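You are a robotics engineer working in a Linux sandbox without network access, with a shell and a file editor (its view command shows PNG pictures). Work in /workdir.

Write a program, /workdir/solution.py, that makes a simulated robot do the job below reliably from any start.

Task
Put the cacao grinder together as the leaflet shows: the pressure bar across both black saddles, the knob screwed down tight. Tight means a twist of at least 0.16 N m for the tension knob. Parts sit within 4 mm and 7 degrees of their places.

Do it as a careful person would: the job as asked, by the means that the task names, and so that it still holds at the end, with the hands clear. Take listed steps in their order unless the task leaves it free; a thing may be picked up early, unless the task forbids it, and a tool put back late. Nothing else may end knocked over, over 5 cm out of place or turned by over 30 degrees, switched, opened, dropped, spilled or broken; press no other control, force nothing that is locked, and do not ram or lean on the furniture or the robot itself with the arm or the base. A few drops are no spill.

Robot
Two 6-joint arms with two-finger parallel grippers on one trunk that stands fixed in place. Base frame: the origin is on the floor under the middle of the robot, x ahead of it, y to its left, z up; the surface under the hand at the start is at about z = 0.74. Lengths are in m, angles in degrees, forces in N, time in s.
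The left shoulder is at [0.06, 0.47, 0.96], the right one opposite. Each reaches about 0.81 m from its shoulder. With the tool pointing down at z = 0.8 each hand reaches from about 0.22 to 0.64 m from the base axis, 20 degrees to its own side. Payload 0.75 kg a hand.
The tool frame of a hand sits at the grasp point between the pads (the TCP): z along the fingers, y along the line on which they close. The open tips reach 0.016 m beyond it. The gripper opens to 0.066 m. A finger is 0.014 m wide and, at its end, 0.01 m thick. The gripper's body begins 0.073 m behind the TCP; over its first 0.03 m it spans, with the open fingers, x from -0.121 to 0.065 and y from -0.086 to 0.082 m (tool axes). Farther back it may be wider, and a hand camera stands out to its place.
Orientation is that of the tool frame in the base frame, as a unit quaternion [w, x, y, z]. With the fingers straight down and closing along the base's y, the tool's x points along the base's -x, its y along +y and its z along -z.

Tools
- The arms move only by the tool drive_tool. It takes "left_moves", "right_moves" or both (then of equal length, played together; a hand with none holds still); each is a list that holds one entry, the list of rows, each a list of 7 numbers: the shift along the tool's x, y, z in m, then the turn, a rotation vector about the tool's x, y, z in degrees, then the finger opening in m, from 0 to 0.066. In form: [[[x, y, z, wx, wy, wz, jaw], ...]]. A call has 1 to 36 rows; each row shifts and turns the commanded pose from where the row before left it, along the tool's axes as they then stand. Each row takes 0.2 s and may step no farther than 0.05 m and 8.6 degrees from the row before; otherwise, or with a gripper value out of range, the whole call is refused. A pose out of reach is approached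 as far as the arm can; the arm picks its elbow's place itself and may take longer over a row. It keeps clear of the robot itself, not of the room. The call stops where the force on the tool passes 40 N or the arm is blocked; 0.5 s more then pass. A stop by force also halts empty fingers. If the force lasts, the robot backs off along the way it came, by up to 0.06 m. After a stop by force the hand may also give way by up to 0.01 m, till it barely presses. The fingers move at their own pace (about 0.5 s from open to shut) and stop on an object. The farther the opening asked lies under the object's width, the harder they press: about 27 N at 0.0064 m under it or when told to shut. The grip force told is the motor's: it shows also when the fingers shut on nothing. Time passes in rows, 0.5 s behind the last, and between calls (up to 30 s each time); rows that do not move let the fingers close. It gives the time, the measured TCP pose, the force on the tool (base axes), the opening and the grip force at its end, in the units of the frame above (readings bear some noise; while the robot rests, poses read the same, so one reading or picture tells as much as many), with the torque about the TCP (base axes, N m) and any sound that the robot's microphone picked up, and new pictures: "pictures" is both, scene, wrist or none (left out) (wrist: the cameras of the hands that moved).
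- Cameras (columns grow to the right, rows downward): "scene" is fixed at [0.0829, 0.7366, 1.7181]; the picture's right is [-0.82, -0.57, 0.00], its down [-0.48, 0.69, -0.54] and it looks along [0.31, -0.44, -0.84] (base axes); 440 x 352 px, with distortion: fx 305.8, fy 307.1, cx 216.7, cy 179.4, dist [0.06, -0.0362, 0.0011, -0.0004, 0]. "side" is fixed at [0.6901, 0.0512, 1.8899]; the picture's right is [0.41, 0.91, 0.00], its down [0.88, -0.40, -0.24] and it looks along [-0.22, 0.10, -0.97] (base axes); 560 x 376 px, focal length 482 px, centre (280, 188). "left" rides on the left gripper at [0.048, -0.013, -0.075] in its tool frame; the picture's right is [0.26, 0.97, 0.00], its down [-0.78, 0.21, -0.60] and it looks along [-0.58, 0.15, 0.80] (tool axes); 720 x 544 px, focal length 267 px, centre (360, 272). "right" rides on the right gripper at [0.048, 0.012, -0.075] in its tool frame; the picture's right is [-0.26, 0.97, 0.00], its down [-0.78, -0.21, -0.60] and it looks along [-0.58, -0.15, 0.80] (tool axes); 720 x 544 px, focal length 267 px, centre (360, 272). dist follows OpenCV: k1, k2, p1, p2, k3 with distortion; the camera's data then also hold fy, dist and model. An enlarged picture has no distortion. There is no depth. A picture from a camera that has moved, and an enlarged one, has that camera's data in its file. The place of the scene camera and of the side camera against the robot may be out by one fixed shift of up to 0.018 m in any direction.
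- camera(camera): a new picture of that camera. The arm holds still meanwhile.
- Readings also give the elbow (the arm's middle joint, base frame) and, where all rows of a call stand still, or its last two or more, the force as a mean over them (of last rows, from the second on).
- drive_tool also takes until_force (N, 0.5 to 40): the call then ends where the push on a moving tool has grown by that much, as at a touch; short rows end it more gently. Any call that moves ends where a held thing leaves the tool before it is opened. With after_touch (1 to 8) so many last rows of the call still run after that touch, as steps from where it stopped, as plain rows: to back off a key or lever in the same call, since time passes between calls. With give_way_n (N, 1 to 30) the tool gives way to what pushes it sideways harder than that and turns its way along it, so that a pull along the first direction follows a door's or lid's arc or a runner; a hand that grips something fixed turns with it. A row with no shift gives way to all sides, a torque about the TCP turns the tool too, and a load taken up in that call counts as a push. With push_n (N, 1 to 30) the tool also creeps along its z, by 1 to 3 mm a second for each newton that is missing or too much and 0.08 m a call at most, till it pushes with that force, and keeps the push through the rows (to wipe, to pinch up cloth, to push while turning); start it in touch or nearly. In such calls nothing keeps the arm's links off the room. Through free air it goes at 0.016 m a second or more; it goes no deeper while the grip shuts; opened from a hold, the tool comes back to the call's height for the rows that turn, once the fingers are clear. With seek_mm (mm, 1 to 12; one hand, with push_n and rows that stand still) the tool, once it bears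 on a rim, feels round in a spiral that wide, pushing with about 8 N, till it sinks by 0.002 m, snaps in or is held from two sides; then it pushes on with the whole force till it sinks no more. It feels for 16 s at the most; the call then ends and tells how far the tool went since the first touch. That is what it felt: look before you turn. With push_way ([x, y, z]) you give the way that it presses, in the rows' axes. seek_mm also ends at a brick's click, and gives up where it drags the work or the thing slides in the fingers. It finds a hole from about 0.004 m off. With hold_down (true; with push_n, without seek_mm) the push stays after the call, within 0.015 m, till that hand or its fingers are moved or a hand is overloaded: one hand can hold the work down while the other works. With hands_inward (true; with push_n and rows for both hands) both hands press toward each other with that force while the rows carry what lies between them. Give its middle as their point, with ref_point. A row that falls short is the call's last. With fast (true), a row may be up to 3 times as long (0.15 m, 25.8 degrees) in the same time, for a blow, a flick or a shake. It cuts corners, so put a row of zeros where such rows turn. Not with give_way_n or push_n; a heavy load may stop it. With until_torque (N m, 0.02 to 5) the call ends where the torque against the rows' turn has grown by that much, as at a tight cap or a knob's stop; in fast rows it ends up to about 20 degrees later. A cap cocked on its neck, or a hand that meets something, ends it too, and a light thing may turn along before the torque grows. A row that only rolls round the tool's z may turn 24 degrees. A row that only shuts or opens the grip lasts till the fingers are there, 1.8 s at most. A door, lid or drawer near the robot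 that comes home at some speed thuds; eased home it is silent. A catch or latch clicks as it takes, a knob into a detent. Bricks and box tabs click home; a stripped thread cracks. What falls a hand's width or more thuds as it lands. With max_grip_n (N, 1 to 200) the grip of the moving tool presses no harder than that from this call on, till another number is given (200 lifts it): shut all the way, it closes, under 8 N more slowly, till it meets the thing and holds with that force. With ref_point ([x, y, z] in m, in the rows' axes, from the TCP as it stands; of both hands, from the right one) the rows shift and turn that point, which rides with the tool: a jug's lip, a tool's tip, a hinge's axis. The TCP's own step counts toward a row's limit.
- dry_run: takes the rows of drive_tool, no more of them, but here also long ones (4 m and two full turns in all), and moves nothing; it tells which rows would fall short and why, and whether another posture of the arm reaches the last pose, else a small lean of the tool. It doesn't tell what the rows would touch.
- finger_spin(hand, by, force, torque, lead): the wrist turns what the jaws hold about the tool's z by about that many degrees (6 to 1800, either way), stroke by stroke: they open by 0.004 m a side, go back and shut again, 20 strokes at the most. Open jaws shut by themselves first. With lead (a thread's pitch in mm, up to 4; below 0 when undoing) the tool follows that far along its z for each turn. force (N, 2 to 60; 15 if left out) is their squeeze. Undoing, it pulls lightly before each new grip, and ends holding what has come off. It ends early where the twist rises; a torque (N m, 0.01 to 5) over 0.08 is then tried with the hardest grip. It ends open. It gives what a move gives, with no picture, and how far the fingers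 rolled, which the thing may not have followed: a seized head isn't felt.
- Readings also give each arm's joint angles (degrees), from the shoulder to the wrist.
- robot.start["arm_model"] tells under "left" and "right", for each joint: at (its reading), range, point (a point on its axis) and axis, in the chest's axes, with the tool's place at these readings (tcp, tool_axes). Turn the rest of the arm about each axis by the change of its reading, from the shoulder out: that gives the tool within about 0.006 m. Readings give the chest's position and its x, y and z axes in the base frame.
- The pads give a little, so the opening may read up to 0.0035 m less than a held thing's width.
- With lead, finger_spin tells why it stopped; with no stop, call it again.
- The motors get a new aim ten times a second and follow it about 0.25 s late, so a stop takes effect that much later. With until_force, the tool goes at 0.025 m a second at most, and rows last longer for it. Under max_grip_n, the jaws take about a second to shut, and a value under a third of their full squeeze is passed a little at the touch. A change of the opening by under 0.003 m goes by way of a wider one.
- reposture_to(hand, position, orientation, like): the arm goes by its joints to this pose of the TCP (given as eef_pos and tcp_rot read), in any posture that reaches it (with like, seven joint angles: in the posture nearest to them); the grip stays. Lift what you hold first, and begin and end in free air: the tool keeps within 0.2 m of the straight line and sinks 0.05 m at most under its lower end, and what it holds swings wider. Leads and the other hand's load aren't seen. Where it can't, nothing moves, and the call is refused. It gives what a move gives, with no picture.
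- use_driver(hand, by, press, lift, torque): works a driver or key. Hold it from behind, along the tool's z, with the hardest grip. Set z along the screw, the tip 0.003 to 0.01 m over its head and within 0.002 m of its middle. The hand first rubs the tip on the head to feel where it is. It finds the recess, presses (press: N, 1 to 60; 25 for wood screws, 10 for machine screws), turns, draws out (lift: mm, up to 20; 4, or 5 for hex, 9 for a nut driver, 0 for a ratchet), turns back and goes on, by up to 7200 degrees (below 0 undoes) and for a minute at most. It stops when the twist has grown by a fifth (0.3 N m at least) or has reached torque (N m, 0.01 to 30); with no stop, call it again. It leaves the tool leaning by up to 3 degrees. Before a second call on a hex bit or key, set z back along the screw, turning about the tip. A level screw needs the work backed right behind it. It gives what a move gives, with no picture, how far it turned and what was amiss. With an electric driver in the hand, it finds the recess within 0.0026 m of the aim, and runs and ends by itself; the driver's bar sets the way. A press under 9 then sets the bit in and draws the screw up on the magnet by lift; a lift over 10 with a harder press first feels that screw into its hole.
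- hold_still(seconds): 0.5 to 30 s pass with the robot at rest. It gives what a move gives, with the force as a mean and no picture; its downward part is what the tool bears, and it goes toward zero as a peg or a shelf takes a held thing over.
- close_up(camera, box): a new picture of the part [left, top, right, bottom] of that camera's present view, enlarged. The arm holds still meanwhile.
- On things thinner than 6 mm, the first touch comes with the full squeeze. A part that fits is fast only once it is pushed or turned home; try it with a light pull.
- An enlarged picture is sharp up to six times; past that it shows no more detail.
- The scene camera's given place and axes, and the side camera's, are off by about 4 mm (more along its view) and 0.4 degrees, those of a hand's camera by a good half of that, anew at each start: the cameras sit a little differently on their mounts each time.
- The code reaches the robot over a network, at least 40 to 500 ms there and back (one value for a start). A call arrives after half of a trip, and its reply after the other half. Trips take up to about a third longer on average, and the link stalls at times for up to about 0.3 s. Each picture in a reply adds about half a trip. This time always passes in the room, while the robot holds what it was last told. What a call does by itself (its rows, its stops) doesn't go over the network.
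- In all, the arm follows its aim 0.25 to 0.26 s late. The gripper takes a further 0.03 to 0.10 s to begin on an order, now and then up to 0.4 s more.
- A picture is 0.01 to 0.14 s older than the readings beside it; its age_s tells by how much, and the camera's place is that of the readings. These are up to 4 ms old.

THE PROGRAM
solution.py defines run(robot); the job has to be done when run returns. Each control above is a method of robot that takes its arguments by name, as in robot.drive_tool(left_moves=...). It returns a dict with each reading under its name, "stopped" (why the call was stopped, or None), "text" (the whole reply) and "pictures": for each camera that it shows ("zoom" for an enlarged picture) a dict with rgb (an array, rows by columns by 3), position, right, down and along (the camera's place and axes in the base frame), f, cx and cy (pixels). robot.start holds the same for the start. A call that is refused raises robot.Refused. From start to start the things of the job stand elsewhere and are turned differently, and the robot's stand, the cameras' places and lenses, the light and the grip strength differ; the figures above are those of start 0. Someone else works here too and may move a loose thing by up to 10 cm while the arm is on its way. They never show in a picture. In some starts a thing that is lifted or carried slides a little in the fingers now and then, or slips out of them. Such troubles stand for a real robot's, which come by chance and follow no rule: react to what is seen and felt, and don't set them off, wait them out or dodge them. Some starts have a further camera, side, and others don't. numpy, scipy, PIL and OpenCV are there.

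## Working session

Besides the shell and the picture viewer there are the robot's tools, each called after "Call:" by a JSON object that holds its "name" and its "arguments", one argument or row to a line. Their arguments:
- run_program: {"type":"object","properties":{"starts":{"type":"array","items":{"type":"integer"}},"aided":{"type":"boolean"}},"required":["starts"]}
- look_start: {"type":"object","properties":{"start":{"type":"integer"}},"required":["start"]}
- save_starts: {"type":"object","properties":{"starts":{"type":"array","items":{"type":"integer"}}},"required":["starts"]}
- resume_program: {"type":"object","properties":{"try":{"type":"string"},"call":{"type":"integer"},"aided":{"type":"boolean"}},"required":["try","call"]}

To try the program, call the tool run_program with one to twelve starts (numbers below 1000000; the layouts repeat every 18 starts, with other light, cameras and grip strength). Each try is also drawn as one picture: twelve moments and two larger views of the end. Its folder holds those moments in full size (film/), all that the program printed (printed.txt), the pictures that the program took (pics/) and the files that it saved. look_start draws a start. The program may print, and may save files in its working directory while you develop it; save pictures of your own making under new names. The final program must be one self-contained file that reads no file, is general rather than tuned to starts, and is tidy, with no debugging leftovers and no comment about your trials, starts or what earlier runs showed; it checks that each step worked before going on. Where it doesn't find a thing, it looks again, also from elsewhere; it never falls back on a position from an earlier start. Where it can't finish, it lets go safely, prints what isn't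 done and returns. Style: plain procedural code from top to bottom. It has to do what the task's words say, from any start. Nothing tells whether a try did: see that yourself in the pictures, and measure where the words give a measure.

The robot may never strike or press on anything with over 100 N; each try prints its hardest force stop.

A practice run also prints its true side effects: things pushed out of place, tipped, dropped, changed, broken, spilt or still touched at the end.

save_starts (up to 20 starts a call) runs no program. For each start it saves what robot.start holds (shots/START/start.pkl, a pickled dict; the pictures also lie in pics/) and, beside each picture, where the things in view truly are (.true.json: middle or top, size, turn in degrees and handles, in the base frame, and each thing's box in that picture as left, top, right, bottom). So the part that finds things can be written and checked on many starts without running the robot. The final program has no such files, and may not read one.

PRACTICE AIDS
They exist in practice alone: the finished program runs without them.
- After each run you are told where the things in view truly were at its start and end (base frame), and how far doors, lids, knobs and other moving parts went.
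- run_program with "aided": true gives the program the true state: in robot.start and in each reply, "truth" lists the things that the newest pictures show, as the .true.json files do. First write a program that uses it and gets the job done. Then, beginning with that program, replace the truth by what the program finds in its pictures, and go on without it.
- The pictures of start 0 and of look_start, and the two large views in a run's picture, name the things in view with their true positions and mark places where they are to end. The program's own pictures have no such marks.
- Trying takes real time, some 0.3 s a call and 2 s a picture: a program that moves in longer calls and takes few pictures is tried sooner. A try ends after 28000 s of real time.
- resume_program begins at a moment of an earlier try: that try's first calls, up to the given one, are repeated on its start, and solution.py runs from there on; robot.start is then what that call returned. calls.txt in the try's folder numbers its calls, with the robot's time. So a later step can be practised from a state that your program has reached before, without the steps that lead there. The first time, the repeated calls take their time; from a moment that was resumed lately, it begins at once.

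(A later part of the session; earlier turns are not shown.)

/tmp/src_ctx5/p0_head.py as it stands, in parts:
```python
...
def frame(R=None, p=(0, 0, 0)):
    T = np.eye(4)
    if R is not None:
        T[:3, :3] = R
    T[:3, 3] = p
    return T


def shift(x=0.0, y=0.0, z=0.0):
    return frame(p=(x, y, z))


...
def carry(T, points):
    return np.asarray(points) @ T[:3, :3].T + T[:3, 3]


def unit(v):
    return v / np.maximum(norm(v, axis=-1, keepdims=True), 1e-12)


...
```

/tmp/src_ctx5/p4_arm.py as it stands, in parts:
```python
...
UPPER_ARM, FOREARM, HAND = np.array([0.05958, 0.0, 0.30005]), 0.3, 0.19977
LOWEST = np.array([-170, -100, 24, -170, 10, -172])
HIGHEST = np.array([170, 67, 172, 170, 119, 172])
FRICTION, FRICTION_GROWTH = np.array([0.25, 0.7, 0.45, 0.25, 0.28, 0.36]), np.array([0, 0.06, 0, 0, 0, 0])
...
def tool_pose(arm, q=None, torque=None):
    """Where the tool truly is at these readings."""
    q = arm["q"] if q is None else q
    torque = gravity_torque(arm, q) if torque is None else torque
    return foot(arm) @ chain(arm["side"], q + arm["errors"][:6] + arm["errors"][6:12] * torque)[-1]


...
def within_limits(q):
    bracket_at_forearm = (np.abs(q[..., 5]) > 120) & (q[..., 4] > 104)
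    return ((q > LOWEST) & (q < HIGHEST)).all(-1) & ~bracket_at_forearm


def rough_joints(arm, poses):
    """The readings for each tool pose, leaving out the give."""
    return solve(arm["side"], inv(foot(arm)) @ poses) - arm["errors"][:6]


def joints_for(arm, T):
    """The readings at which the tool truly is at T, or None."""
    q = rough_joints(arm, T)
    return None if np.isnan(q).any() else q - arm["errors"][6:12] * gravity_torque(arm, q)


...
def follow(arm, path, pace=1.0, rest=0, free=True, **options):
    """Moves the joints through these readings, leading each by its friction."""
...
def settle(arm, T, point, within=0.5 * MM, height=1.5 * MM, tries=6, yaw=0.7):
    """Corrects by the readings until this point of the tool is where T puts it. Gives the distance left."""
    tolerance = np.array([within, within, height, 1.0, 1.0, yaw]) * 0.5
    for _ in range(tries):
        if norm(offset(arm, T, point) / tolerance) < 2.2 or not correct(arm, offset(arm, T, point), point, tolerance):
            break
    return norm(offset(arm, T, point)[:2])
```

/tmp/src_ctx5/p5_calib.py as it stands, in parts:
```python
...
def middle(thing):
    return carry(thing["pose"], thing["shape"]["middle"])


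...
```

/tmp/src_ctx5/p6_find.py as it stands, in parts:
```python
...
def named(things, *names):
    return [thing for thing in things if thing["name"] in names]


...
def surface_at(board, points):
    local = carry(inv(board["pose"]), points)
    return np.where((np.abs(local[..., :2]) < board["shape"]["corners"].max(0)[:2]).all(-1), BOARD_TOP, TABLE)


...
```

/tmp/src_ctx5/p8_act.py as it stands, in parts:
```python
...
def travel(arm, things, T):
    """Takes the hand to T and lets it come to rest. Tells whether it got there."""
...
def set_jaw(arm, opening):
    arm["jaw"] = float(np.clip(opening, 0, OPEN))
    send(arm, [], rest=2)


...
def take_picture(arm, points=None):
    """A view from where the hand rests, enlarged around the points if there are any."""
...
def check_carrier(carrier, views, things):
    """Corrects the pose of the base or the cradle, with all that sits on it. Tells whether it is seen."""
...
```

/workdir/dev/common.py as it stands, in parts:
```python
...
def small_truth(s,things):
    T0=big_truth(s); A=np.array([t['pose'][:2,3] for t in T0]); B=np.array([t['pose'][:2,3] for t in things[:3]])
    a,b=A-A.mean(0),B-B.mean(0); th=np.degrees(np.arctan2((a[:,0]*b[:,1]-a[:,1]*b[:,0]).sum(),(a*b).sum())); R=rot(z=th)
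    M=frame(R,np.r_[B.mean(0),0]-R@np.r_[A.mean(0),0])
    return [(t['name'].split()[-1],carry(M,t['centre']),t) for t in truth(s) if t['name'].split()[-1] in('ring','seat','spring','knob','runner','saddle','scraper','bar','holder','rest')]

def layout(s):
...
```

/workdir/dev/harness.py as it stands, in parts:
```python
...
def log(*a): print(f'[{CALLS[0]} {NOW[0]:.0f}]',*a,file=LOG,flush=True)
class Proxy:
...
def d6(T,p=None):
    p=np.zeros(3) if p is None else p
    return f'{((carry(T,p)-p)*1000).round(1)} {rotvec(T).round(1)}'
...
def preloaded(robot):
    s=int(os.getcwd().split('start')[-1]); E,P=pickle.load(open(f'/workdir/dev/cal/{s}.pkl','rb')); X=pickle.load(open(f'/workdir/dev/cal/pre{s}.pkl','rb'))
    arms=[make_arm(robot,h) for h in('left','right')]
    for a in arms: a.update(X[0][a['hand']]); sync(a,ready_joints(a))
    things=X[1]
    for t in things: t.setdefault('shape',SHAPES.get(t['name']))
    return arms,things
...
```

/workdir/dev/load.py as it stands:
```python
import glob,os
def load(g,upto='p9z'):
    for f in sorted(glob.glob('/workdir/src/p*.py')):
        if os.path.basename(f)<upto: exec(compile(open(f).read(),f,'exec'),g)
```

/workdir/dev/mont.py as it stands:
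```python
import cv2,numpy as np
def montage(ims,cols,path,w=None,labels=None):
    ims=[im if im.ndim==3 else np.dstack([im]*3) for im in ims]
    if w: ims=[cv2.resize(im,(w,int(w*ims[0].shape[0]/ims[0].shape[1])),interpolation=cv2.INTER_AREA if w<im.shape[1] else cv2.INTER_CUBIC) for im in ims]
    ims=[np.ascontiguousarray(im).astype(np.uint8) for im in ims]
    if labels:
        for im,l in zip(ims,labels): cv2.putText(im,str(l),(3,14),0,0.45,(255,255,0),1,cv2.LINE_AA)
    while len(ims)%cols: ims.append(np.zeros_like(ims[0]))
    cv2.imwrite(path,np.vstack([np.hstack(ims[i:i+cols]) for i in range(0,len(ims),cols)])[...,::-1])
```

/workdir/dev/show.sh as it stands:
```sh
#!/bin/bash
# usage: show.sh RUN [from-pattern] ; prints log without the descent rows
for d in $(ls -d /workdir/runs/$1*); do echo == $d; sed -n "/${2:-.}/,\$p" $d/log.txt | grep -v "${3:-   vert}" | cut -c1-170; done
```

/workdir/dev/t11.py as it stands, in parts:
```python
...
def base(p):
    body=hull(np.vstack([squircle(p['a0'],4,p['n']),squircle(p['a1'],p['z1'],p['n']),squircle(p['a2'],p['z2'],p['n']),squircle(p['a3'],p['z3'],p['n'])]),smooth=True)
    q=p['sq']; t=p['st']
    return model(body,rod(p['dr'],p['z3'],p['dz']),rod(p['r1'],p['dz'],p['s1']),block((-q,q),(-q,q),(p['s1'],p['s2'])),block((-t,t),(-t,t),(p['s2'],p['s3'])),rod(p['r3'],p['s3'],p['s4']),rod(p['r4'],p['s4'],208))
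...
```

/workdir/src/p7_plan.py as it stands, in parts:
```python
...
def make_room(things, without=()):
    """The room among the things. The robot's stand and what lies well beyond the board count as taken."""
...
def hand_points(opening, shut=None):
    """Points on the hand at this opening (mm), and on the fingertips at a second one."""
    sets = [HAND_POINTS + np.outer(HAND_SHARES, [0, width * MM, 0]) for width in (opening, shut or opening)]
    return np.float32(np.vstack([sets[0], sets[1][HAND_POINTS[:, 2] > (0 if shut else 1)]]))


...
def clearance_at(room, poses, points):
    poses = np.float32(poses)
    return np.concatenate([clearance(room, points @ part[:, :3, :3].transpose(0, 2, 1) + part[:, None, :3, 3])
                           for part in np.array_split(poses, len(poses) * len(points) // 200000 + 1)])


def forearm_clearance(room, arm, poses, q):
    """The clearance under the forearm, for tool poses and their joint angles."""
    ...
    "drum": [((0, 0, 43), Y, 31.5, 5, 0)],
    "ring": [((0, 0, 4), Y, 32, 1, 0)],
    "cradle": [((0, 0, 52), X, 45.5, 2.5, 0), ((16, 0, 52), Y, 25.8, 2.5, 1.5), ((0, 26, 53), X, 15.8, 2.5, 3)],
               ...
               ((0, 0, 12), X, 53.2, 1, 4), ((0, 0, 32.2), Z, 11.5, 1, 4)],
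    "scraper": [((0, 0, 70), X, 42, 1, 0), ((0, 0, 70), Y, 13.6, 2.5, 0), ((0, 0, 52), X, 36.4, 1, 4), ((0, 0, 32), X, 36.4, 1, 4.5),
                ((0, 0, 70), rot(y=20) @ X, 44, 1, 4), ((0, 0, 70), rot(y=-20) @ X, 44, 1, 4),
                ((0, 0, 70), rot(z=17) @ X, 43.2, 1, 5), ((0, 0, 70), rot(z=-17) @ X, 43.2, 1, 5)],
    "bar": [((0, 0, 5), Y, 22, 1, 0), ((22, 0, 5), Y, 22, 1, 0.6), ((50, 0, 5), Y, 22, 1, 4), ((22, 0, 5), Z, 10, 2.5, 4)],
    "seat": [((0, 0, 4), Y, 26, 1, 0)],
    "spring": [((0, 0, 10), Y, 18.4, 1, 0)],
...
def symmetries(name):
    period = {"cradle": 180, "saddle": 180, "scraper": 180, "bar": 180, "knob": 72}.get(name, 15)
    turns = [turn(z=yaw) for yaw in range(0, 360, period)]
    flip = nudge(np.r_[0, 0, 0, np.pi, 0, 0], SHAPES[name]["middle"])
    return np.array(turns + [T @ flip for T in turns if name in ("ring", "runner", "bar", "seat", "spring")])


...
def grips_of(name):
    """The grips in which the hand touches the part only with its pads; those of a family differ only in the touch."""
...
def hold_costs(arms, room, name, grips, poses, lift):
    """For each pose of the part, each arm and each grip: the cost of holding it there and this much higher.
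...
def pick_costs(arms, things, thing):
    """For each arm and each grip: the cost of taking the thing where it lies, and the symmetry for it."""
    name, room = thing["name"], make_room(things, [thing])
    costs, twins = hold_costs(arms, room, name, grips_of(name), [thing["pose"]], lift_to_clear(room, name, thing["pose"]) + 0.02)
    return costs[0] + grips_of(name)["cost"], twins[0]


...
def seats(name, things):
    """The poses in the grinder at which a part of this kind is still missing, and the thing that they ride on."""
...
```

```bash
cd /workdir/dev; cat > g4.py <<'E'
from common import *
def diag(s,name,at):
    arms,things=layout(s); x=min(named(things,name),key=lambda t:norm(middle(t)[:2]*1000-at)); b=named(things,'board')[0]
    tr=min((t for t in small_truth(s,things) if t[0]==name),key=lambda t:norm(t[1][:2]*1000-at))
    c=carry(x['pose'],x['shape']['corners']); h=c[:,2]-surface_at(b,c)
    print(s,name,'mid',(middle(x)*1000).round(),'true',(tr[1]*1000).round(),'tilt',tr[2]['tilt'],'x',x['pose'][:3,0].round(2),'z',x['pose'][:3,2].round(2),'lowest',(h.min()*1000).round(1),'on board',(carry(inv(b['pose']),middle(x))*1000).round(),'r',[round(norm(middle(x)[:2]-SHOULDER[:2]*[1,k])*1000) for k in(1,-1)])
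    G=grips_of(name); tools=(x['pose']@symmetries(name)[:,None]@G['pose']); kinds=np.tile(np.arange(len(G['pose'])),len(tools)); tools=tools.reshape(-1,4,4)
    ok=(tools[:,2,2]<-0.3)&(np.abs(tools[:,2,1])<0.55); ok&=np.any([within_limits(rough_joints(a,tools)) for a in arms],0)
    rows=[]
    for T,k in zip(tools[ok],kinds[ok]):
        P=hand_points(round((G['width'][k]+SPARE)/MM),round(G['width'][k]/MM)); W=carry(T,P); d=(W[:,2]-surface_at(b,W))*1000
        f=P[:,2]>-0.01; rows.append((min(d[f].min(),d[~f].min()),d[f].min(),d[~f].min(),np.degrees(np.arccos(-T[2,2])),T[2,1],T[2,0],G['width'][k]*1000))
    rows.sort(reverse=True); print('   reachable',ok.sum(),[np.round(r[1:],1).tolist() for r in rows[:3]])
if __name__=='__main__':
  for a in [(1,'scraper',(529,-273)),(1,'seat',(682,154)),(6,'scraper',(685,-115)),(8,'scraper',(625,-60)),(9,'scraper',(624,-257)),(13,'scraper',(518,-166)),(14,'scraper',(654,-66)),(16,'scraper',(719,109)),(16,'bar',(424,4)),(17,'bar',(362,-110))]: diag(*a)
E
python3 g4.py
```

```text
1 scraper mid [ 529. -273.  750.] true [ 530. -272.  754.] tilt 90 x [0.25 0.95 0.17] z [ 0.97 -0.25  0.02] lowest -6.7 on board [-436.  -59.   -4.] r [878, 509]
   reachable 600 [[0.2, 29.3, 12.2, -0.2, -0.1, 44.0], [0.2, 29.2, 12.2, 0.2, 0.1, 44.0], [0.1, 28.9, 12.2, -0.2, -0.1, 44.0]]
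1 seat mid [682. 154. 744.] true [681. 154. 744.] tilt 0 x [ 1. -0.  0.] z [-0. -0.  1.] lowest 0.0 on board [  -4. -198.  -10.] r [697, 881]
   reachable 184 [[-0.8, 2.8, 45.0, -0.0, -0.7, 26.0], [-1.4, 7.3, 37.5, -0.0, -0.6, 26.0], [-3.1, 2.8, 45.0, -0.0, -0.7, 26.0]]
6 scraper mid [ 685. -115.  750.] true [ 686. -114.  750.] tilt 85 x [ 0.9  -0.36 -0.25] z [-0.35 -0.93  0.09] lowest 0.0 on board [-412. -201.   -4.] r [856, 719]
   reachable 10 [[-2.6, 9.7, 48.8, 0.2, -0.7, 44.0], [-2.5, -3.0, 56.0, 0.2, -0.8, 44.0], [-2.6, -15.5, 63.3, 0.2, -0.9, 44.0]]
8 scraper mid [625. -60. 759.] true [624. -60. 759.] tilt 85 x [-0.95 -0.3  -0.  ] z [-0.3   0.95  0.08] lowest 0.0 on board [-380. -158.    5.] r [775, 698]
   reachable 0 []
9 scraper mid [ 624. -257.  745.] true [ 622. -256.  754.] tilt 73 x [-0.68  0.73 -0.  ] z [0.73 0.68 0.08] lowest -14.0 on board [-436. -148.   -9.] r [920, 603]
   reachable 381 [[-0.2, 18.6, 26.9, 0.0, 0.5, 36.4], [-1.1, 19.2, 34.4, 0.0, -0.6, 36.4], [-1.1, 17.0, 34.4, 0.0, 0.6, 36.4]]
13 scraper mid [ 518. -166.  753.] true [ 517. -164.  757.] tilt 94 x [ 0.36 -0.93 -0.1 ] z [-0.93 -0.35 -0.11] lowest -7.9 on board [-429.  -92.   -1.] r [784, 550]
   reachable 423 [[0.7, 29.6, 6.1, -0.1, -0.0, 36.4], [0.7, 30.0, 6.1, 0.1, 0.0, 36.4], [0.6, 29.5, 6.1, -0.1, -0.0, 36.4]]
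14 scraper mid [654. -66. 759.] true [655. -65. 759.] tilt 85 x [0.6 0.8 0. ] z [ 0.79 -0.6   0.08] lowest 0.0 on board [-321. -137.    5.] r [801, 719]
   reachable 0 []
16 scraper mid [719. 109. 779.] true [719. 109. 779.] tilt 0 x [-0.19  0.98  0.  ] z [-0.  0.  1.] lowest 0.0 on board [-150. -192.   25.] r [752, 877]
   reachable 0 []
16 bar mid [424.   4. 754.] true [422.   3. 759.] tilt 0 x [-0.97  0.23 -0.02] z [-0.05 -0.15  0.99] lowest -8.2 on board [-256.  104.   -0.] r [591, 597]
   reachable 637 [[-3.3, 23.4, 8.9, -0.2, 0.0, 22.0], [-3.4, 23.0, 8.9, 0.2, -0.0, 22.0], [-3.4, 23.3, 8.9, -0.2, 0.0, 22.0]]
17 bar mid [ 362. -110.  756.] true [ 361. -110.  759.] tilt 0 x [-0.01  1.    0.01] z [-0.24 -0.01  0.97] lowest -6.2 on board [-271.  113.    2.] r [654, 470]
   reachable 985 [[-2.4, 22.3, 13.9, -0.2, -0.0, 22.0], [-2.4, 22.6, 13.9, 0.2, 0.0, 22.0], [-2.4, 22.3, 13.9, -0.2, -0.0, 22.0]]
```

```bash
cd /workdir/dev; cat > g5.py <<'E'
from common import *
CASES=[(1,'seat',(682,154)),(5,'seat',(655,98)),(10,'seat',(680,144)),(14,'ring',(726,294)),(15,'saddle',(673,154)),(6,'scraper',(685,-115)),(8,'scraper',(625,-60)),(14,'scraper',(654,-66)),(14,'scraper',(648,-153)),(16,'scraper',(719,109))]
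Rs=[(t,l,r,rot(z=l)@rot(y=-t)@DOWN@rot(z=r)) for t in range(10,85,5) for l in range(-100,101,10) for r in range(0,360,10)]
R=np.array([x[3] for x in Rs]); par=np.array([x[:3] for x in Rs])
for s,name,at in CASES:
    arms,things=layout(s); x=min(named(things,name),key=lambda t:norm(middle(t)[:2]*1000-at)); room=make_room(things,[x])
    c=carry(x['pose'],x['shape']['corners']); p=middle(x); p[2]=c[:,2].max()-0.002
    T=np.tile(np.eye(4),(len(R),1,1)); T[:,:3,:3]=R; T[:,:3,3]=p-R@PAD
    out=[]
    for a in arms:
        q=rough_joints(a,T); ok=np.flatnonzero(within_limits(q))
        if len(ok):
            f=clearance_at(room,T[ok],hand_points(0)); f=np.minimum(f,np.where(forearm_clearance(room,a,T[ok],q[ok])<20,0,20)); o=np.argsort(-f,kind='stable')
            out.append((a['hand'],len(ok),(f>0).sum(),[(int(f[i]),*par[ok[i]].tolist()) for i in o[:3]]))
    near=[(t['name'],(middle(t)[:2]*1000).round().tolist()) for t in things if t is not x and t['name']!='board' and norm(middle(t)[:2]-p[:2])<0.08+t['shape']['reach']]
    print(s,name,(p*1000).round(),out,near,flush=True)
E
python3 g5.py
python3 - <<'E'
import cv2,numpy as np,glob,json
ims=[]
for s,at in [(1,(.682,.154)),(5,(.655,.098)),(10,(.68,.144)),(14,(.726,.294)),(15,(.673,.154)),(6,(.685,-.115)),(8,(.625,-.06)),(14,(.654,-.1)),(16,(.719,.109))]:
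    f=(glob.glob(f'/workdir/shots/{s}/pics/*side.png') or glob.glob(f'/workdir/shots/{s}/pics/*scene.png'))[0]; c=json.load(open(f[:-4]+'.json'))
    d=np.array([*at,0.755])-c['position']; u=np.array([d@c['right'],d@c['down']])/(d@c['along'])*c['f']+[c['cx'],c['cy']]
    im=cv2.getRectSubPix(cv2.imread(f),(110,110),tuple(map(float,u))); im=cv2.resize(im,None,fx=3,fy=3,interpolation=cv2.INTER_CUBIC); cv2.putText(im,f'{s} {f[-9:-4]}',(5,20),0,.7,(0,255,255),2); ims.append(im)
cv2.imwrite('/tmp/m.png',np.vstack([np.hstack(ims[i:i+3]) for i in(0,3,6)]))
E
```

```text
1 seat [682. 154. 746.] [('left', 1527, np.int64(0), [(0, 35, -40, 0), (0, 35, -40, 10), (0, 35, -40, 20)])] [('base', [524.0, 163.0]), ('leaflet', [816.0, 184.0]), ('seat', [660.0, 241.0])]
5 seat [655.  98. 760.] [('left', 1702, np.int64(0), [(0, 35, -50, 70), (0, 35, -50, 80), (0, 35, -50, 90)])] [('base', [525.0, 213.0]), ('cradle', [553.0, -21.0]), ('leaflet', [818.0, 199.0])]
10 seat [680. 144. 746.] [('left', 1435, np.int64(0), [(0, 35, -40, 0), (0, 35, -40, 10), (0, 35, -40, 20)])] [('base', [518.0, 113.0]), ('leaflet', [821.0, 89.0])]
14 ring [726. 294. 746.] [('left', 2097, np.int64(0), [(0, 30, -30, 60), (0, 30, -30, 70), (0, 30, -30, 80)])] [('base', [567.0, 259.0]), ('leaflet', [848.0, 133.0])]
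15 saddle [673. 154. 776.] [('left', 2528, np.int64(0), [(0, 30, -50, 50), (0, 30, -50, 60), (0, 30, -50, 70)])] [('base', [510.0, 211.0]), ('leaflet', [818.0, 170.0])]
6 scraper [ 685. -115.  763.] [('right', 998, np.int64(310), [(20, 40, 20, 260), (20, 40, 30, 0), (20, 40, 30, 10)])] [('leaflet', [809.0, 222.0]), ('holder', [570.0, -66.0])]
8 scraper [625. -60. 767.] [('right', 2038, np.int64(592), [(20, 40, 60, 70), (20, 40, 60, 80), (20, 40, 60, 90)])] [('holder', [542.0, -38.0])]
14 scraper [654. -66. 767.] [('right', 1173, np.int64(0), [(0, 40, 20, 40), (0, 40, 20, 50), (0, 40, 20, 60)])] [('cradle', [596.0, 42.0]), ('leaflet', [848.0, 133.0]), ('holder', [602.0, -104.0]), ('scraper', [648.0, -153.0])]
14 scraper [ 648. -153.  765.] [('right', 3355, np.int64(1374), [(20, 30, 50, 40), (20, 30, 60, 50), (20, 30, 60, 60)])] [('scraper', [654.0, -66.0]), ('holder', [602.0, -104.0]), ('saddle', [570.0, -188.0])]
16 scraper [719. 109. 816.] [('left', 561, np.int64(13), [(5, 50, -30, 60), (5, 55, -20, 340), (5, 60, -10, 350)])] [('base', [568.0, 260.0]), ('cradle', [603.0, 44.0]), ('leaflet', [825.0, 301.0])]
```

View /tmp/m.png

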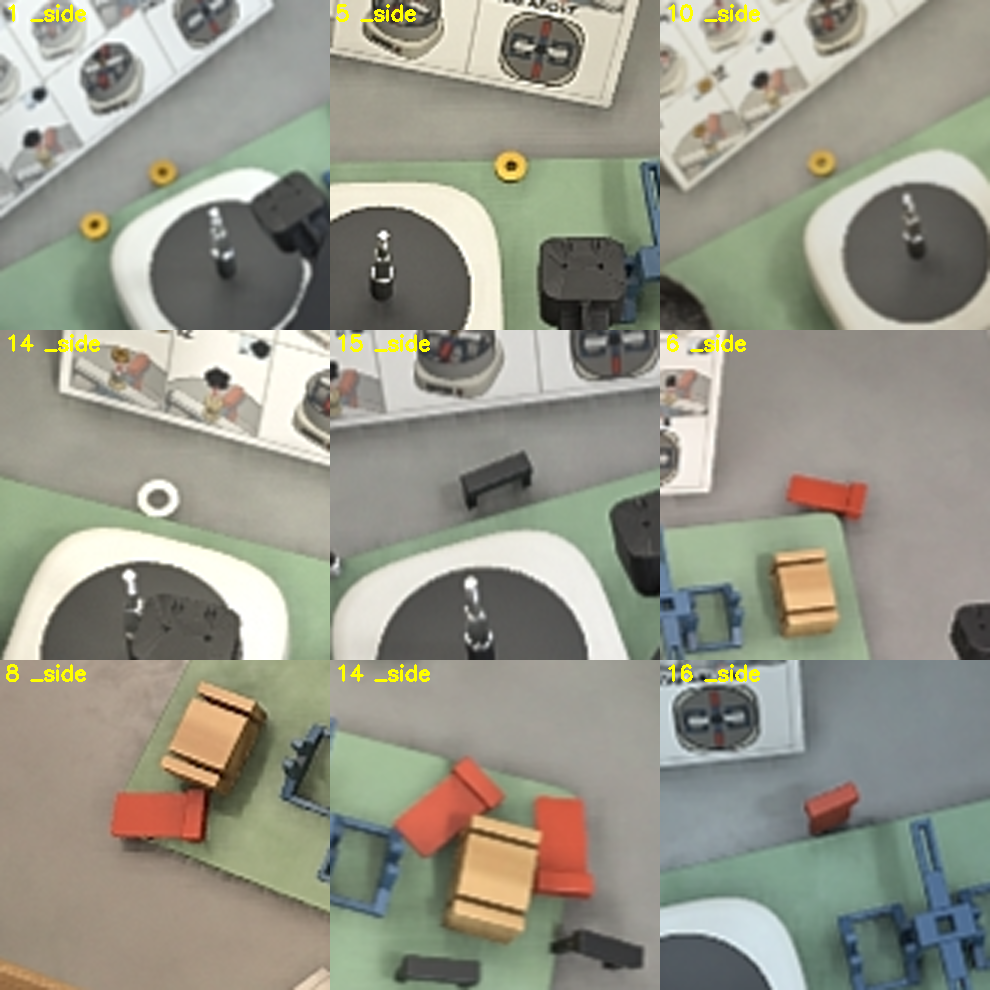

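```bash
cd /workdir; ls runs/016_start*/ | head -20; grep -ril "side effect\|out of place" runs/0*/*.txt | head -3; python3 - <<'E'
import pickle
s=pickle.load(open('/workdir/shots/0/start.pkl','rb'))
for j in s['arm_model']['left']['joints'] if 'joints' in s['arm_model']['left'] else s['arm_model']['left']: print(j)
E
cd dev; cat > g6.py <<'E'
from common import *
GRIPS['runner']+=[((0,0,12),Y,52,1,3),((7,0,0),Y,50,1,3),((7,0,8),Y,50,1,3),((7,0,12),Y,50,1,3)]
for s in(7,10,11,17,1):
    arms,things=layout(s)
    for name in STEPS[:3]:
        x=named(things,name)[0]; x['pose']=seats(name,things)[0][0]; x['seated']=True
    goals,_=seats('runner',things); room=make_room(things); G=grips_of('runner')
    for g in goals:
      out=[]
      for h in(0,8,16):
        c,tw=hold_costs(arms,room,'runner',G,[shift(z=h*MM)@g],0.045-h*MM); c=c[0]+G['cost']; k,i=np.unravel_index(c.argmin(),c.shape); T=g@symmetries('runner')[tw[0,k,i]]@G['pose'][i]
        out.append((h,round(c.min(),1),k,G['width'][i]*1000,T[:3,2].round(2).tolist(),carry(G['pose'][i],PAD).round(3).tolist()) if np.isfinite(c.min()) else None)
      print(s,round(norm(g[:2,3]-SHOULDER[:2])*1000),str(out).replace('np.float64','').replace('np.int64',''))
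E
python3 g6.py
```

```text
runs/016_start12/:
calls.txt
cases
cp
film
film.png
log.txt
ov
pics
printed.txt
solution.py

runs/016_start13/:
calls.txt
cases
cp
film
film.png
log.txt
ov
at
range
point
axis
slides
tcp
tool_axes
7 664 [None, None, (16, (14.3), (0), (52.00000000000001), [0.27, -0.24, -0.93], [0.0, 0.0, 0.009])]
7 572 [(0, (0.4), (0), (52.00000000000001), [0.13, 0.01, -0.99], [0.005, 0.0, 0.001]), (8, (0.2), (0), (52.00000000000001), [0.13, 0.01, -0.99], [0.009, 0.0, 0.001]), (16, (0.1), (0), (52.00000000000001), [0.13, 0.01, -0.99], [0.009, 0.0, 0.001])]
10 613 [(0, (8.9), (0), (52.00000000000001), [0.26, -0.13, -0.96], [-0.001, 0.0, 0.009]), (8, (1.3), (0), (52.00000000000001), [0.26, 0.0, -0.97], [0.005, 0.0, 0.0]), (16, (0.8), (0), (52.00000000000001), [0.26, 0.0, -0.97], [0.009, 0.0, 0.0])]
10 551 [(0, (0.4), (0), (52.00000000000001), [0.0, 0.0, -1.0], [0.005, 0.0, 0.0]), (8, (0.2), (0), (52.00000000000001), [0.0, 0.0, -1.0], [0.009, 0.0, 0.0]), (16, (0.1), (0), (52.00000000000001), [0.0, -0.13, -0.99], [0.009, 0.0, 0.001])]
11 599 [(0, (8.1), (0), (50.0), [0.0, -0.13, -0.99], [0.009, 0.0, 0.008]), (8, (1.3), (0), (52.00000000000001), [0.26, 0.0, -0.97], [0.005, 0.0, 0.0]), (16, (1.2), (0), (52.00000000000001), [0.26, 0.0, -0.97], [0.009, 0.0, 0.0])]
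11 530 [(0, (0.4), (0), (52.00000000000001), [0.0, -0.0, -1.0], [0.005, 0.0, 0.0]), (8, (0.2), (0), (52.00000000000001), [0.0, -0.0, -1.0], [0.009, 0.0, 0.0]), (16, (0.1), (0), (52.00000000000001), [0.0, -0.13, -0.99], [0.009, 0.0, 0.001])]
17 580 [(0, (1.6), (0), (52.00000000000001), [0.0, -0.0, -1.0], [0.009, 0.0, 0.0]), (8, (1.2), (0), (52.00000000000001), [0.0, -0.0, -1.0], [0.009, 0.0, 0.0]), (16, (1.2), (0), (52.00000000000001), [0.26, -0.0, -0.97], [0.009, 0.0, 0.0])]
17 524 [(0, (0.3), (0), (52.00000000000001), [0.0, -0.0, -1.0], [0.005, 0.0, 0.0]), (8, (0.2), (0), (52.00000000000001), [0.0, -0.0, -1.0], [0.009, 0.0, 0.0]), (16, (0.1), (0), (52.00000000000001), [-0.0, -0.13, -0.99], [0.009, 0.0, 0.001])]
1 585 [(0, (3.1), (0), (52.00000000000001), [-0.0, -0.13, -0.99], [-0.005, 0.0, 0.009]), (8, (1.3), (0), (52.00000000000001), [0.26, -0.01, -0.97], [0.005, 0.0, 0.0]), (16, (1.2), (0), (52.00000000000001), [0.26, -0.01, -0.97], [0.009, 0.0, 0.0])]
1 532 [(0, (0.4), (0), (52.00000000000001), [0.0, -0.0, -1.0], [0.005, 0.0, 0.0]), (8, (0.2), (0), (52.00000000000001), [0.0, -0.0, -1.0], [0.009, 0.0, 0.0]), (16, (0.1), (0), (52.00000000000001), [-0.0, -0.13, -0.99], [0.009, 0.0, 0.001])]
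```

```bash
cd /workdir; cat > dev/probe_drag.py <<'E'
import sys; sys.path.insert(0,'/workdir/dev')
from load import load; load(globals()); exec(open('/workdir/dev/harness.py').read())
def T_(n): return [(t['centre'],t['yaw'],t.get('tilt')) for t in LAST.get('truth',[]) if n in t['name']]
def run(robot):
    robot=Proxy(robot); arms,things=preloaded(robot); arm=arms[0]; base=named(things,'base')[0]
    way=unit((SHOULDER-base['pose'][:3,3])*[1,1,0]); yaw=np.degrees(np.arctan2(-way[1],-way[0]))
    R=rot(z=yaw)@rot(y=-55)@DOWN@rot(z=180)
    if R[2,0]<0: R=R@rot(z=180)
    tool=frame(R,base['pose'][:3,3]+0.084*UP-R@(PAD-9*MM*UP)); log('q',joints_for(arm,tool),'clear',clearance_at(make_room(things,[base]),[tool,frame(p=way*0.07)@tool],hand_points(30)))
    arm['jaw']=0.04
    travel(arm,things,shift(z=0.06)@frame(p=0.03*way)@tool)
    v=[take_picture(arm)]; check_carrier(base,v,things); log('T',T_('base'))
    tool=frame(R,base['pose'][:3,3]+0.084*UP-R@(PAD-9*MM*UP))
    follow(arm,[joints_for(arm,shift(z=0.01)@frame(p=0.02*way)@tool),joints_for(arm,tool)],0.4); settle(arm,tool,PAD,1.5*MM,1.5*MM,3)
    set_jaw(arm,0)
    for d in(5,10,15,20,25,30,40,50,60,75):
        ok=follow(arm,[joints_for(arm,frame(p=d*MM*way)@tool)],0.15,rest=2,free=False,pictures='wrist' if d in(20,40,75) else 'none')
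        log(d,ok,d6(tool_pose(arm)@inv(tool),tool[:3,3]),'F',arm['reply'].get('left_mean force'),'w',round(arm['opening']*1000,1),'lag',(arm['aim']-arm['q']).round(1),T_('base') if d in(20,40,75) else '')
        if not ok: break
    follow(arm,[arm['q']],0.3,free=False); set_jaw(arm,0.04)
    follow(arm,[joints_for(arm,shift(z=0.06)@frame(p=0.03*way)@tool_pose(arm))],0.4,pictures='wrist'); log('T',T_('base'))
E
cp dev/probe_drag.py solution.py
```

```text
(no output)
```

Call:
{"name": "run_program", "arguments": {
  "starts": [7],
  "aided": true
}}

```text
start 7: the program ran to its end; ended at 56 s after 23 calls; force stops 1, the hardest at 40 N; side effects: none; picture: runs/027_start7/film.png
truly, at the start (base frame, m): grinder base middle [0.634, 0.232, 0.858], turned 3.0 degrees; grinder drum middle [0.603, 0.54, 0.79], turned -116.0 degrees; thrust ring middle [0.692, 0.375, 0.758], turned -135.0 degrees; runner cradle middle [0.607, 0.033, 0.783], turned -89.0 degrees; stone runner middle [0.447, 0.717, 0.765], turned -97.0 degrees; runner saddle middle [0.47, 0.264, 0.773], turned -25.0 degrees; drum scraper middle [0.576, -0.177, 0.757], turned -140.0 degrees; spring seat middle [0.362, 0.377, 0.758], turned 50.0 degrees; stone runner middle [0.435, 0.411, 0.78], turned 82.0 degrees; runner saddle middle [0.387, 0.119, 0.773], turned -7.0 degrees; drum scraper middle [0.453, -0.12, 0.759], turned 77.0 degrees; spring seat middle [0.346, 0.434, 0.758], turned 127.0 degrees; pressure bar middle [0.393, 0.232, 0.759], turned -70.0 degrees; pressure spring middle [0.629, 0.389, 0.764], turned 18.0 degrees; tension knob middle [0.368, -0.037, 0.766], turned 128.0 degrees; scraper holder middle [0.619, -0.112, 0.774], turned -89.0 degrees
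truly, at the end (base frame, m): grinder base middle [0.583, 0.251, 0.858], turned 2.0 degrees; grinder drum middle [0.603, 0.54, 0.79], turned -116.0 degrees; thrust ring middle [0.692, 0.375, 0.758], turned -135.0 degrees; runner cradle middle [0.607, 0.033, 0.783], turned -89.0 degrees; stone runner middle [0.449, 0.733, 0.765], turned -97.0 degrees; runner saddle middle [0.456, 0.266, 0.773], turned -25.0 degrees; drum scraper middle [0.576, -0.177, 0.757], turned -140.0 degrees; spring seat middle [0.362, 0.377, 0.758], turned 50.0 degrees; stone runner middle [0.435, 0.411, 0.78], turned 82.0 degrees; runner saddle middle [0.387, 0.119, 0.773], turned -7.0 degrees; drum scraper middle [0.453, -0.12, 0.759], turned 77.0 degrees; spring seat middle [0.346, 0.434, 0.758], turned 127.0 degrees; pressure bar middle [0.393, 0.232, 0.759], turned -70.0 degrees; pressure spring middle [0.629, 0.389, 0.764], turned 18.0 degrees; tension knob middle [0.368, -0.037, 0.766], turned 128.0 degrees; green cutting board middle [0.528, 0.246, 0.747], turned -89.0 degrees
```

```bash
cd /workdir; dev/show.sh $(ls runs | tail -1)
```

```text
== /workdir/runs/027_start7
[2 4] q [ 21.76  37.31  96.9  180.86   7.45   1.08] clear [ 0 20]
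[2 4]   travel left False [-298.5  222.1  201.8] [  71.2  -10.4 -143.7] q [  0. -21. 104.  -0.  98.   0.]
[3 4]   carrier base [ 1.6 -2.5  0.2] [-0.  -0.  -0.2] True
[3 4] T [([0.634, 0.232, 0.858], 3.0, 0)]
[8 31]   settle [0.2 0.9 4.2] -> [2.1 0.3 4.3] [-1.1  0.2  0.1] 3
[9 32]   jaw 0 17.9 28.9
[10 34] 5 True [1.3 1.2 4.9] [-0.8 -0.9 -0.5] F [29.55, -10.78, -8.6] w 17.5 lag [ 0.7 -2.5  1.1  5.8  0.  -5.6] 
[11 36] 10 True [-2.3  2.4  5. ] [-0.9 -1.1 -0.7] F [34.08, -13.33, -10.16] w 17.5 lag [ 0.8 -2.7  1.3  6.6 -0.1 -6.3] 
[12 37] 15 True [-7.1  3.9  5. ] [-0.8 -1.  -0.8] F [33.72, -12.65, -9.67] w 17.5 lag [ 0.8 -2.7  1.4  6.7 -0.1 -6.3] 
[13 39] 20 True [-12.2   5.7   5.1] [-0.8 -1.  -0.9] F [33.83, -12.76, -9.82] w 17.5 lag [ 0.8 -2.6  1.2  6.6 -0.2 -6. ] [([0.622, 0.237, 0.858], 3.0, 0)]
[14 41] 25 True [-16.7   7.4   5.2] [-0.9 -1.1 -0.9] F [33.51, -12.93, -9.89] w 17.5 lag [ 0.8 -2.6  1.2  6.5 -0.3 -5.9] 
[15 42] 30 True [-22.5   9.2   5.1] [-0.8 -0.9 -1. ] F [32.81, -11.95, -10.6] w 17.5 lag [ 0.8 -2.4  1.1  6.5 -0.5 -5.9] 
[16 44] 40 True [-31.2  12.3   5.5] [-0.8 -0.9 -1. ] F [33.35, -12.25, -10.28] w 17.5 lag [ 0.7 -2.4  1.2  5.9  0.2 -5.3] [([0.605, 0.243, 0.858], 2.0, 0)]
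[17 46] 50 True [-39.8  16.1   5.6] [-0.8 -1.  -1.1] F [31.65, -12.5, -10.58] w 17.5 lag [ 0.8 -2.4  1.3  5.9  0.1 -5.2] 
[18 47] 60 True [-40.1  16.2   5.6] [-0.8 -0.9 -1.1] F None w 17.5 lag [ 0.8 -3.5  3.7  5.9  1.4 -5.2] 
[19 49] 75 True [-53.5  20.8   5.7] [-0.9 -1.1 -1.3] F [31.92, -13.14, -10.31] w 17.5 lag [ 0.8 -3.5  3.8  5.9  1.2 -5. ] [([0.583, 0.251, 0.858], 2.0, 0)]
[20 51] STOPPED drive_tool stopped in row 2 (left hand): the force on the tool passed its limit at 40 N (the readings are from after the stop); the commanded pose is now 
[22 54]   jaw 40.0 39.5 0.1
[23 56] T [([0.583, 0.251, 0.858], 2.0, 0)]
```

```bash
cd /workdir
python3 - <<'E'
p='/workdir/src/p7_plan.py'; s=open(p).read()
a=s.index('    "scraper": [((0, 0, 70), X'); b=s.index('    "bar": [((0, 0, 5), Y')
s=s[:a]+'''    "scraper": [((0, 0, 70), X, 42, 1, 0), ((0, 0, 70), Y, 13.6, 2.5, 0)]
               + [((0, 0, 70), rot(*skew) @ X, width, 1, 4 + (width - 42) / 4) for sign in (1, -1)
                  for skew, width in (((0, 20 * sign, 0), 45), ((0, 0, 17 * sign), 44), ((0, 0, 34 * sign), 46))]
               + [((0, 0, z), rot(y=skew) @ X, width, 1, 4 + abs(skew) / 20) for z in (20, 44)
                  for skew, width in ((0, 36.4), (20, 43), (-20, 43), (36, 53), (-36, 53))],
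'''+s[b:]
open(p,'w').write(s)
E
cd dev; cat > g7.py <<'E'
from common import *
from g4 import diag
for s,name,at in [(1,'seat',(682,154)),(5,'seat',(655,98)),(10,'seat',(680,144)),(14,'ring',(726,294)),(15,'saddle',(673,154)),(16,'scraper',(719,109))]:
    arms,things=layout(s); x=min(named(things,name),key=lambda t:norm(middle(t)[:2]*1000-at)); base=named(things,'base')[0]; T=base['pose']; out=[]
    for d in(0,25,45,60,80,100,120):
        r=[]
        for a in(120,150,180,210,240):
            base['pose']=frame(p=rot(z=a)@X*d*MM)@T; r.append((pick_costs(arms,things,x)[0].min(),a))
        out.append(f'{d}:{min(r)[0]:.0f}@{min(r)[1]}')
    print(s,name,*out,flush=True)
for s,name,at in [(6,'scraper',(685,-115)),(8,'scraper',(625,-60)),(14,'scraper',(654,-66)),(14,'scraper',(648,-153)),(16,'scraper',(719,109)),(4,'scraper',(491,-140))]:
    arms,things=layout(s); x=min(named(things,name),key=lambda t:norm(middle(t)[:2]*1000-at))
    print(s,name,[round(pick_costs(arms,[t for t in things if t['name'] not in gone],x)[0].min(),1) for gone in((),('cradle',),('cradle','holder'),('cradle','holder','base'))])
E
python3 g7.py
```

```text
1 seat 0:inf@120 25:inf@120 45:inf@120 60:inf@120 80:inf@120 100:inf@120 120:inf@120
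5 seat 0:inf@120 25:inf@120 45:13@120 60:4@120 80:3@120 100:3@120 120:3@120
10 seat 0:inf@120 25:inf@120 45:inf@120 60:6@180 80:6@150 100:6@150 120:6@150
14 ring 0:inf@120 25:inf@120 45:inf@120 60:5@180 80:4@180 100:4@180 120:4@180
15 saddle 0:inf@120 25:inf@120 45:inf@120 60:5@120 80:3@150 100:3@120 120:3@120
16 scraper 0:inf@120 25:10@120 45:10@120 60:10@120 80:9@120 100:9@120 120:9@120
6 scraper [np.float64(9.2), np.float64(9.2), np.float64(9.2), np.float64(9.2)]
8 scraper [np.float64(inf), np.float64(inf), np.float64(inf), np.float64(inf)]
14 scraper [np.float64(inf), np.float64(inf), np.float64(inf), np.float64(inf)]
14 scraper [np.float64(inf), np.float64(inf), np.float64(0.7), np.float64(0.7)]
16 scraper [np.float64(inf), np.float64(inf), np.float64(inf), np.float64(9.2)]
4 scraper [np.float64(7.8), np.float64(7.8), np.float64(0.2), np.float64(0.2)]
```

```bash
cd /workdir/dev; python3 - <<'E'
from g4 import *
for a in [(8,'scraper',(625,-60)),(14,'scraper',(654,-66))]: diag(*a)
G=grips_of('scraper')
for w in sorted(set(G['width'])):
    m=G['width']==w; print(round(w*1000,1),m.sum(),np.unique(np.round(np.degrees(np.arccos(np.abs(G['pose'][m][:,1,2])))))[-12:])
E
```

```text
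8 scraper mid [625. -60. 759.] true [624. -60. 759.] tilt 85 x [-0.95 -0.3  -0.  ] z [-0.3   0.95  0.08] lowest 0.0 on board [-380. -158.    5.] r [775, 698]
   reachable 0 []
14 scraper mid [654. -66. 759.] true [655. -65. 759.] tilt 85 x [0.6 0.8 0. ] z [ 0.79 -0.6   0.08] lowest 0.0 on board [-321. -137.    5.] r [801, 719]
   reachable 0 []
13.6 144 [90.]
36.4 516 [22. 23. 30. 38. 45. 52. 60. 68. 75. 82. 83. 90.]
42.0 288 [22. 23. 30. 38. 45. 52. 60. 68. 75. 82. 83. 90.]
43.0 271 [48. 50. 55. 58. 63. 65. 70. 72. 78. 80. 85. 88.]
44.0 576 [19. 23. 28. 34. 41. 47. 54. 61. 69. 76. 83. 90.]
45.0 400 [48. 50. 55. 58. 63. 65. 70. 72. 77. 80. 85. 88.]
46.0 576 [35. 37. 40. 44. 49. 54. 60. 66. 72. 78. 84. 90.]
53.0 224 [47. 51. 54. 58. 62. 66. 69. 74. 76. 81. 84. 88.]
```

```bash
cd /workdir; sed -i 's/((0, 36.4), (20, 43), (-20, 43), (36, 53), (-36, 53))/((0, 36.4), (20, 45), (-20, 45), (36, 57), (-36, 57))/; s/"ring": \[((0, 0, 4), Y, 32, 1, 0)\]/"ring": [((0, 0, 4), Y, 32, 1, 0), ((0, 0, 6), Y, 32, 1, 4)]/; s/"seat": \[((0, 0, 4), Y, 26, 1, 0)\]/"seat": [((0, 0, 4), Y, 26, 1, 0), ((0, 0, 6), Y, 26, 1, 4)]/' src/p7_plan.py; cd dev; python3 g7.py;  python3 - <<'E'
from g4 import *
for a in [(8,'scraper',(625,-60)),(14,'scraper',(654,-66)),(1,'seat',(682,154))]: diag(*a)
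E
```

```text
1 seat 0:inf@120 25:inf@120 45:inf@120 60:inf@120 80:inf@120 100:inf@120 120:inf@120
5 seat 0:inf@120 25:inf@120 45:13@120 60:4@120 80:3@120 100:3@120 120:3@120
10 seat 0:inf@120 25:inf@120 45:inf@120 60:6@180 80:6@150 100:6@150 120:6@150
14 ring 0:inf@120 25:inf@120 45:inf@120 60:5@180 80:4@180 100:4@180 120:4@180
15 saddle 0:inf@120 25:inf@120 45:inf@120 60:5@120 80:3@150 100:3@120 120:3@120
16 scraper 0:inf@120 25:10@120 45:10@120 60:10@120 80:9@120 100:9@120 120:9@120
6 scraper [np.float64(9.2), np.float64(9.2), np.float64(9.2), np.float64(9.2)]
8 scraper [np.float64(inf), np.float64(inf), np.float64(inf), np.float64(inf)]
14 scraper [np.float64(inf), np.float64(inf), np.float64(inf), np.float64(inf)]
14 scraper [np.float64(inf), np.float64(inf), np.float64(0.7), np.float64(0.7)]
16 scraper [np.float64(inf), np.float64(inf), np.float64(inf), np.float64(9.2)]
4 scraper [np.float64(6.8), np.float64(6.8), np.float64(0.2), np.float64(0.2)]
8 scraper mid [625. -60. 759.] true [624. -60. 759.] tilt 85 x [-0.95 -0.3  -0.  ] z [-0.3   0.95  0.08] lowest 0.0 on board [-380. -158.    5.] r [775, 698]
   reachable 0 []
14 scraper mid [654. -66. 759.] true [655. -65. 759.] tilt 85 x [0.6 0.8 0. ] z [ 0.79 -0.6   0.08] lowest 0.0 on board [-321. -137.    5.] r [801, 719]
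   reachable 0 []
1 seat mid [682. 154. 744.] true [681. 154. 744.] tilt 0 x [ 1. -0.  0.] z [-0. -0.  1.] lowest 0.0 on board [  -4. -198.  -10.] r [697, 881]
   reachable 553 [[1.2, 4.8, 45.0, -0.0, -0.7, 26.0], [0.6, 9.3, 37.5, -0.0, -0.6, 26.0], [-0.8, 2.8, 45.0, -0.0, -0.7, 26.0]]
```

```bash
cd /workdir/dev; python3 - <<'E'
from common import *
arms,things=layout(8); x=min(named(things,'scraper'),key=lambda t:norm(middle(t)[:2]*1000-(625,-60))); G=grips_of('scraper')
tools=(x['pose']@symmetries('scraper')[:,None]@G['pose']).reshape(-1,4,4); w=np.tile(G['width'],2)
m=(w>0.05)&(tools[:,2,2]<-0.3); T=tools[m]
print(sorted(set(zip(np.degrees(np.arctan2(T[:,1,2],T[:,0,2])).round(-1).astype(int).tolist(),np.degrees(np.arccos(-T[:,2,2])).round().astype(int).tolist()))))
wr=T[:,:3,3]-HAND*T[:,:3,2]-SHOULDER*[1,-1,1]; i=norm(wr,axis=1).argmin(); print(norm(wr[i]),T[i],rough_joints(arms[1],T[i]),arms[1]['errors'][:6],arms[1]['errors'][12:15])
E
```

```text
[(-160, 4), (-120, 10), (-120, 18), (-110, 25), (-110, 33), (-110, 40), (-110, 47), (-30, 13), (-30, 21), (-30, 28), (-30, 36), (-30, 43), (-10, 6), (70, 43), (70, 50), (70, 58), (70, 65), (80, 13), (80, 20), (80, 28), (80, 35), (90, 3), (100, 6), (130, 10), (130, 17), (140, 25), (140, 32), (140, 40), (140, 47), (140, 55), (140, 62), (140, 70)]
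0.5620460129442908 [[ 0.173  0.947  0.271  0.625]
 [ 0.386 -0.318  0.866 -0.094]
 [ 0.906 -0.045 -0.421  0.758]
 [ 0.     0.     0.     1.   ]] [22.462 69.969 54.745 84.903 46.061 70.27 ] [-0.718 -0.471 -0.5    2.436 -1.34  -1.196] [-0.001 -0.002  0.   ]
```

```bash
cd /workdir; python3 - <<'E'
import pickle
s=pickle.load(open('/workdir/shots/0/start.pkl','rb'))
print(s['arm_model']['left']['range'],s['arm_model']['right']['range'])
E
```

```text
[[-175.0, 175.0], [-104.0, 70.0], [0.0, 0.0], [2.0, 178.0], [-175.0, 175.0], [-105.0, 126.0], [-175.0, 175.0]] [[-175.0, 175.0], [-104.0, 70.0], [0.0, 0.0], [2.0, 178.0], [-175.0, 175.0], [-105.0, 126.0], [-175.0, 175.0]]
```

```bash
cd /workdir; sed -i 's/^LOWEST = np.array(\[-170, -100, 24,/LOWEST = np.array([-170, -100, 20,/; s/^HIGHEST = np.array(\[170, 67,/HIGHEST = np.array([170, 69,/' src/p4_arm.py; cd dev; cat >> common.py <<'E'
def topview(things,title='',px=2.2):
    im=np.full((int(560/px),int(1200/px),3),150,np.uint8); P=lambda c:np.int32(np.stack([(0.82-c[:,1])*1000/px,(0.8-c[:,0])*1000/px],1))
    col={'board':(120,170,120),'base':(240,240,240),'drum':(70,70,70),'cradle':(160,90,40),'scraper':(40,40,220),'seat':(0,200,240),'holder':(90,150,200),'rest':(90,150,200),'ring':(255,255,255),'bar':(210,210,210),'leaflet':(200,230,230),'runner':(110,90,110),'spring':(255,0,255)}
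    for t in sorted(things,key=lambda t:(t['name']!='board',middle(t)[2])):
        for so in t['shape']['solids']: cv2.fillConvexPoly(im,cv2.convexHull(P(carry(t['pose'],so['corners']))),col.get(t['name'],(20,20,20)))
    for k in(1,-1): cv2.circle(im,tuple(P(np.array([[0.06,0.47*k]]))[0].tolist()),int(600/px),(0,0,0),1)
    cv2.putText(im,str(title),(5,20),0,.7,(0,255,255),2); return im
E
python3 - <<'E'
from common import *
ims=[topview(layout(s)[1],s) for s in(1,5,7,10,14,15,16,13)]
cv2.imwrite('/tmp/m.png',np.vstack([np.hstack(ims[i:i+2]) for i in range(0,8,2)]))
E
python3 g7.py
```

```text
1 seat 0:inf@120 25:inf@120 45:inf@120 60:inf@120 80:inf@120 100:inf@120 120:inf@120
5 seat 0:inf@120 25:inf@120 45:12@120 60:3@120 80:3@120 100:3@120 120:3@120
10 seat 0:inf@120 25:inf@120 45:inf@120 60:5@180 80:5@150 100:5@150 120:5@150
14 ring 0:inf@120 25:inf@120 45:inf@120 60:5@180 80:3@180 100:3@180 120:3@180
15 saddle 0:inf@120 25:inf@120 45:inf@120 60:4@120 80:2@150 100:2@120 120:2@120
16 scraper 0:inf@120 25:8@120 45:8@120 60:8@120 80:8@120 100:8@120 120:8@120
6 scraper [np.float64(8.5), np.float64(8.5), np.float64(8.5), np.float64(8.5)]
8 scraper [np.float64(11.1), np.float64(11.1), np.float64(10.9), np.float64(10.9)]
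14 scraper [np.float64(inf), np.float64(inf), np.float64(inf), np.float64(inf)]
14 scraper [np.float64(inf), np.float64(inf), np.float64(0.7), np.float64(0.7)]
16 scraper [np.float64(inf), np.float64(inf), np.float64(inf), np.float64(8.4)]
4 scraper [np.float64(6.8), np.float64(6.8), np.float64(0.2), np.float64(0.2)]
```

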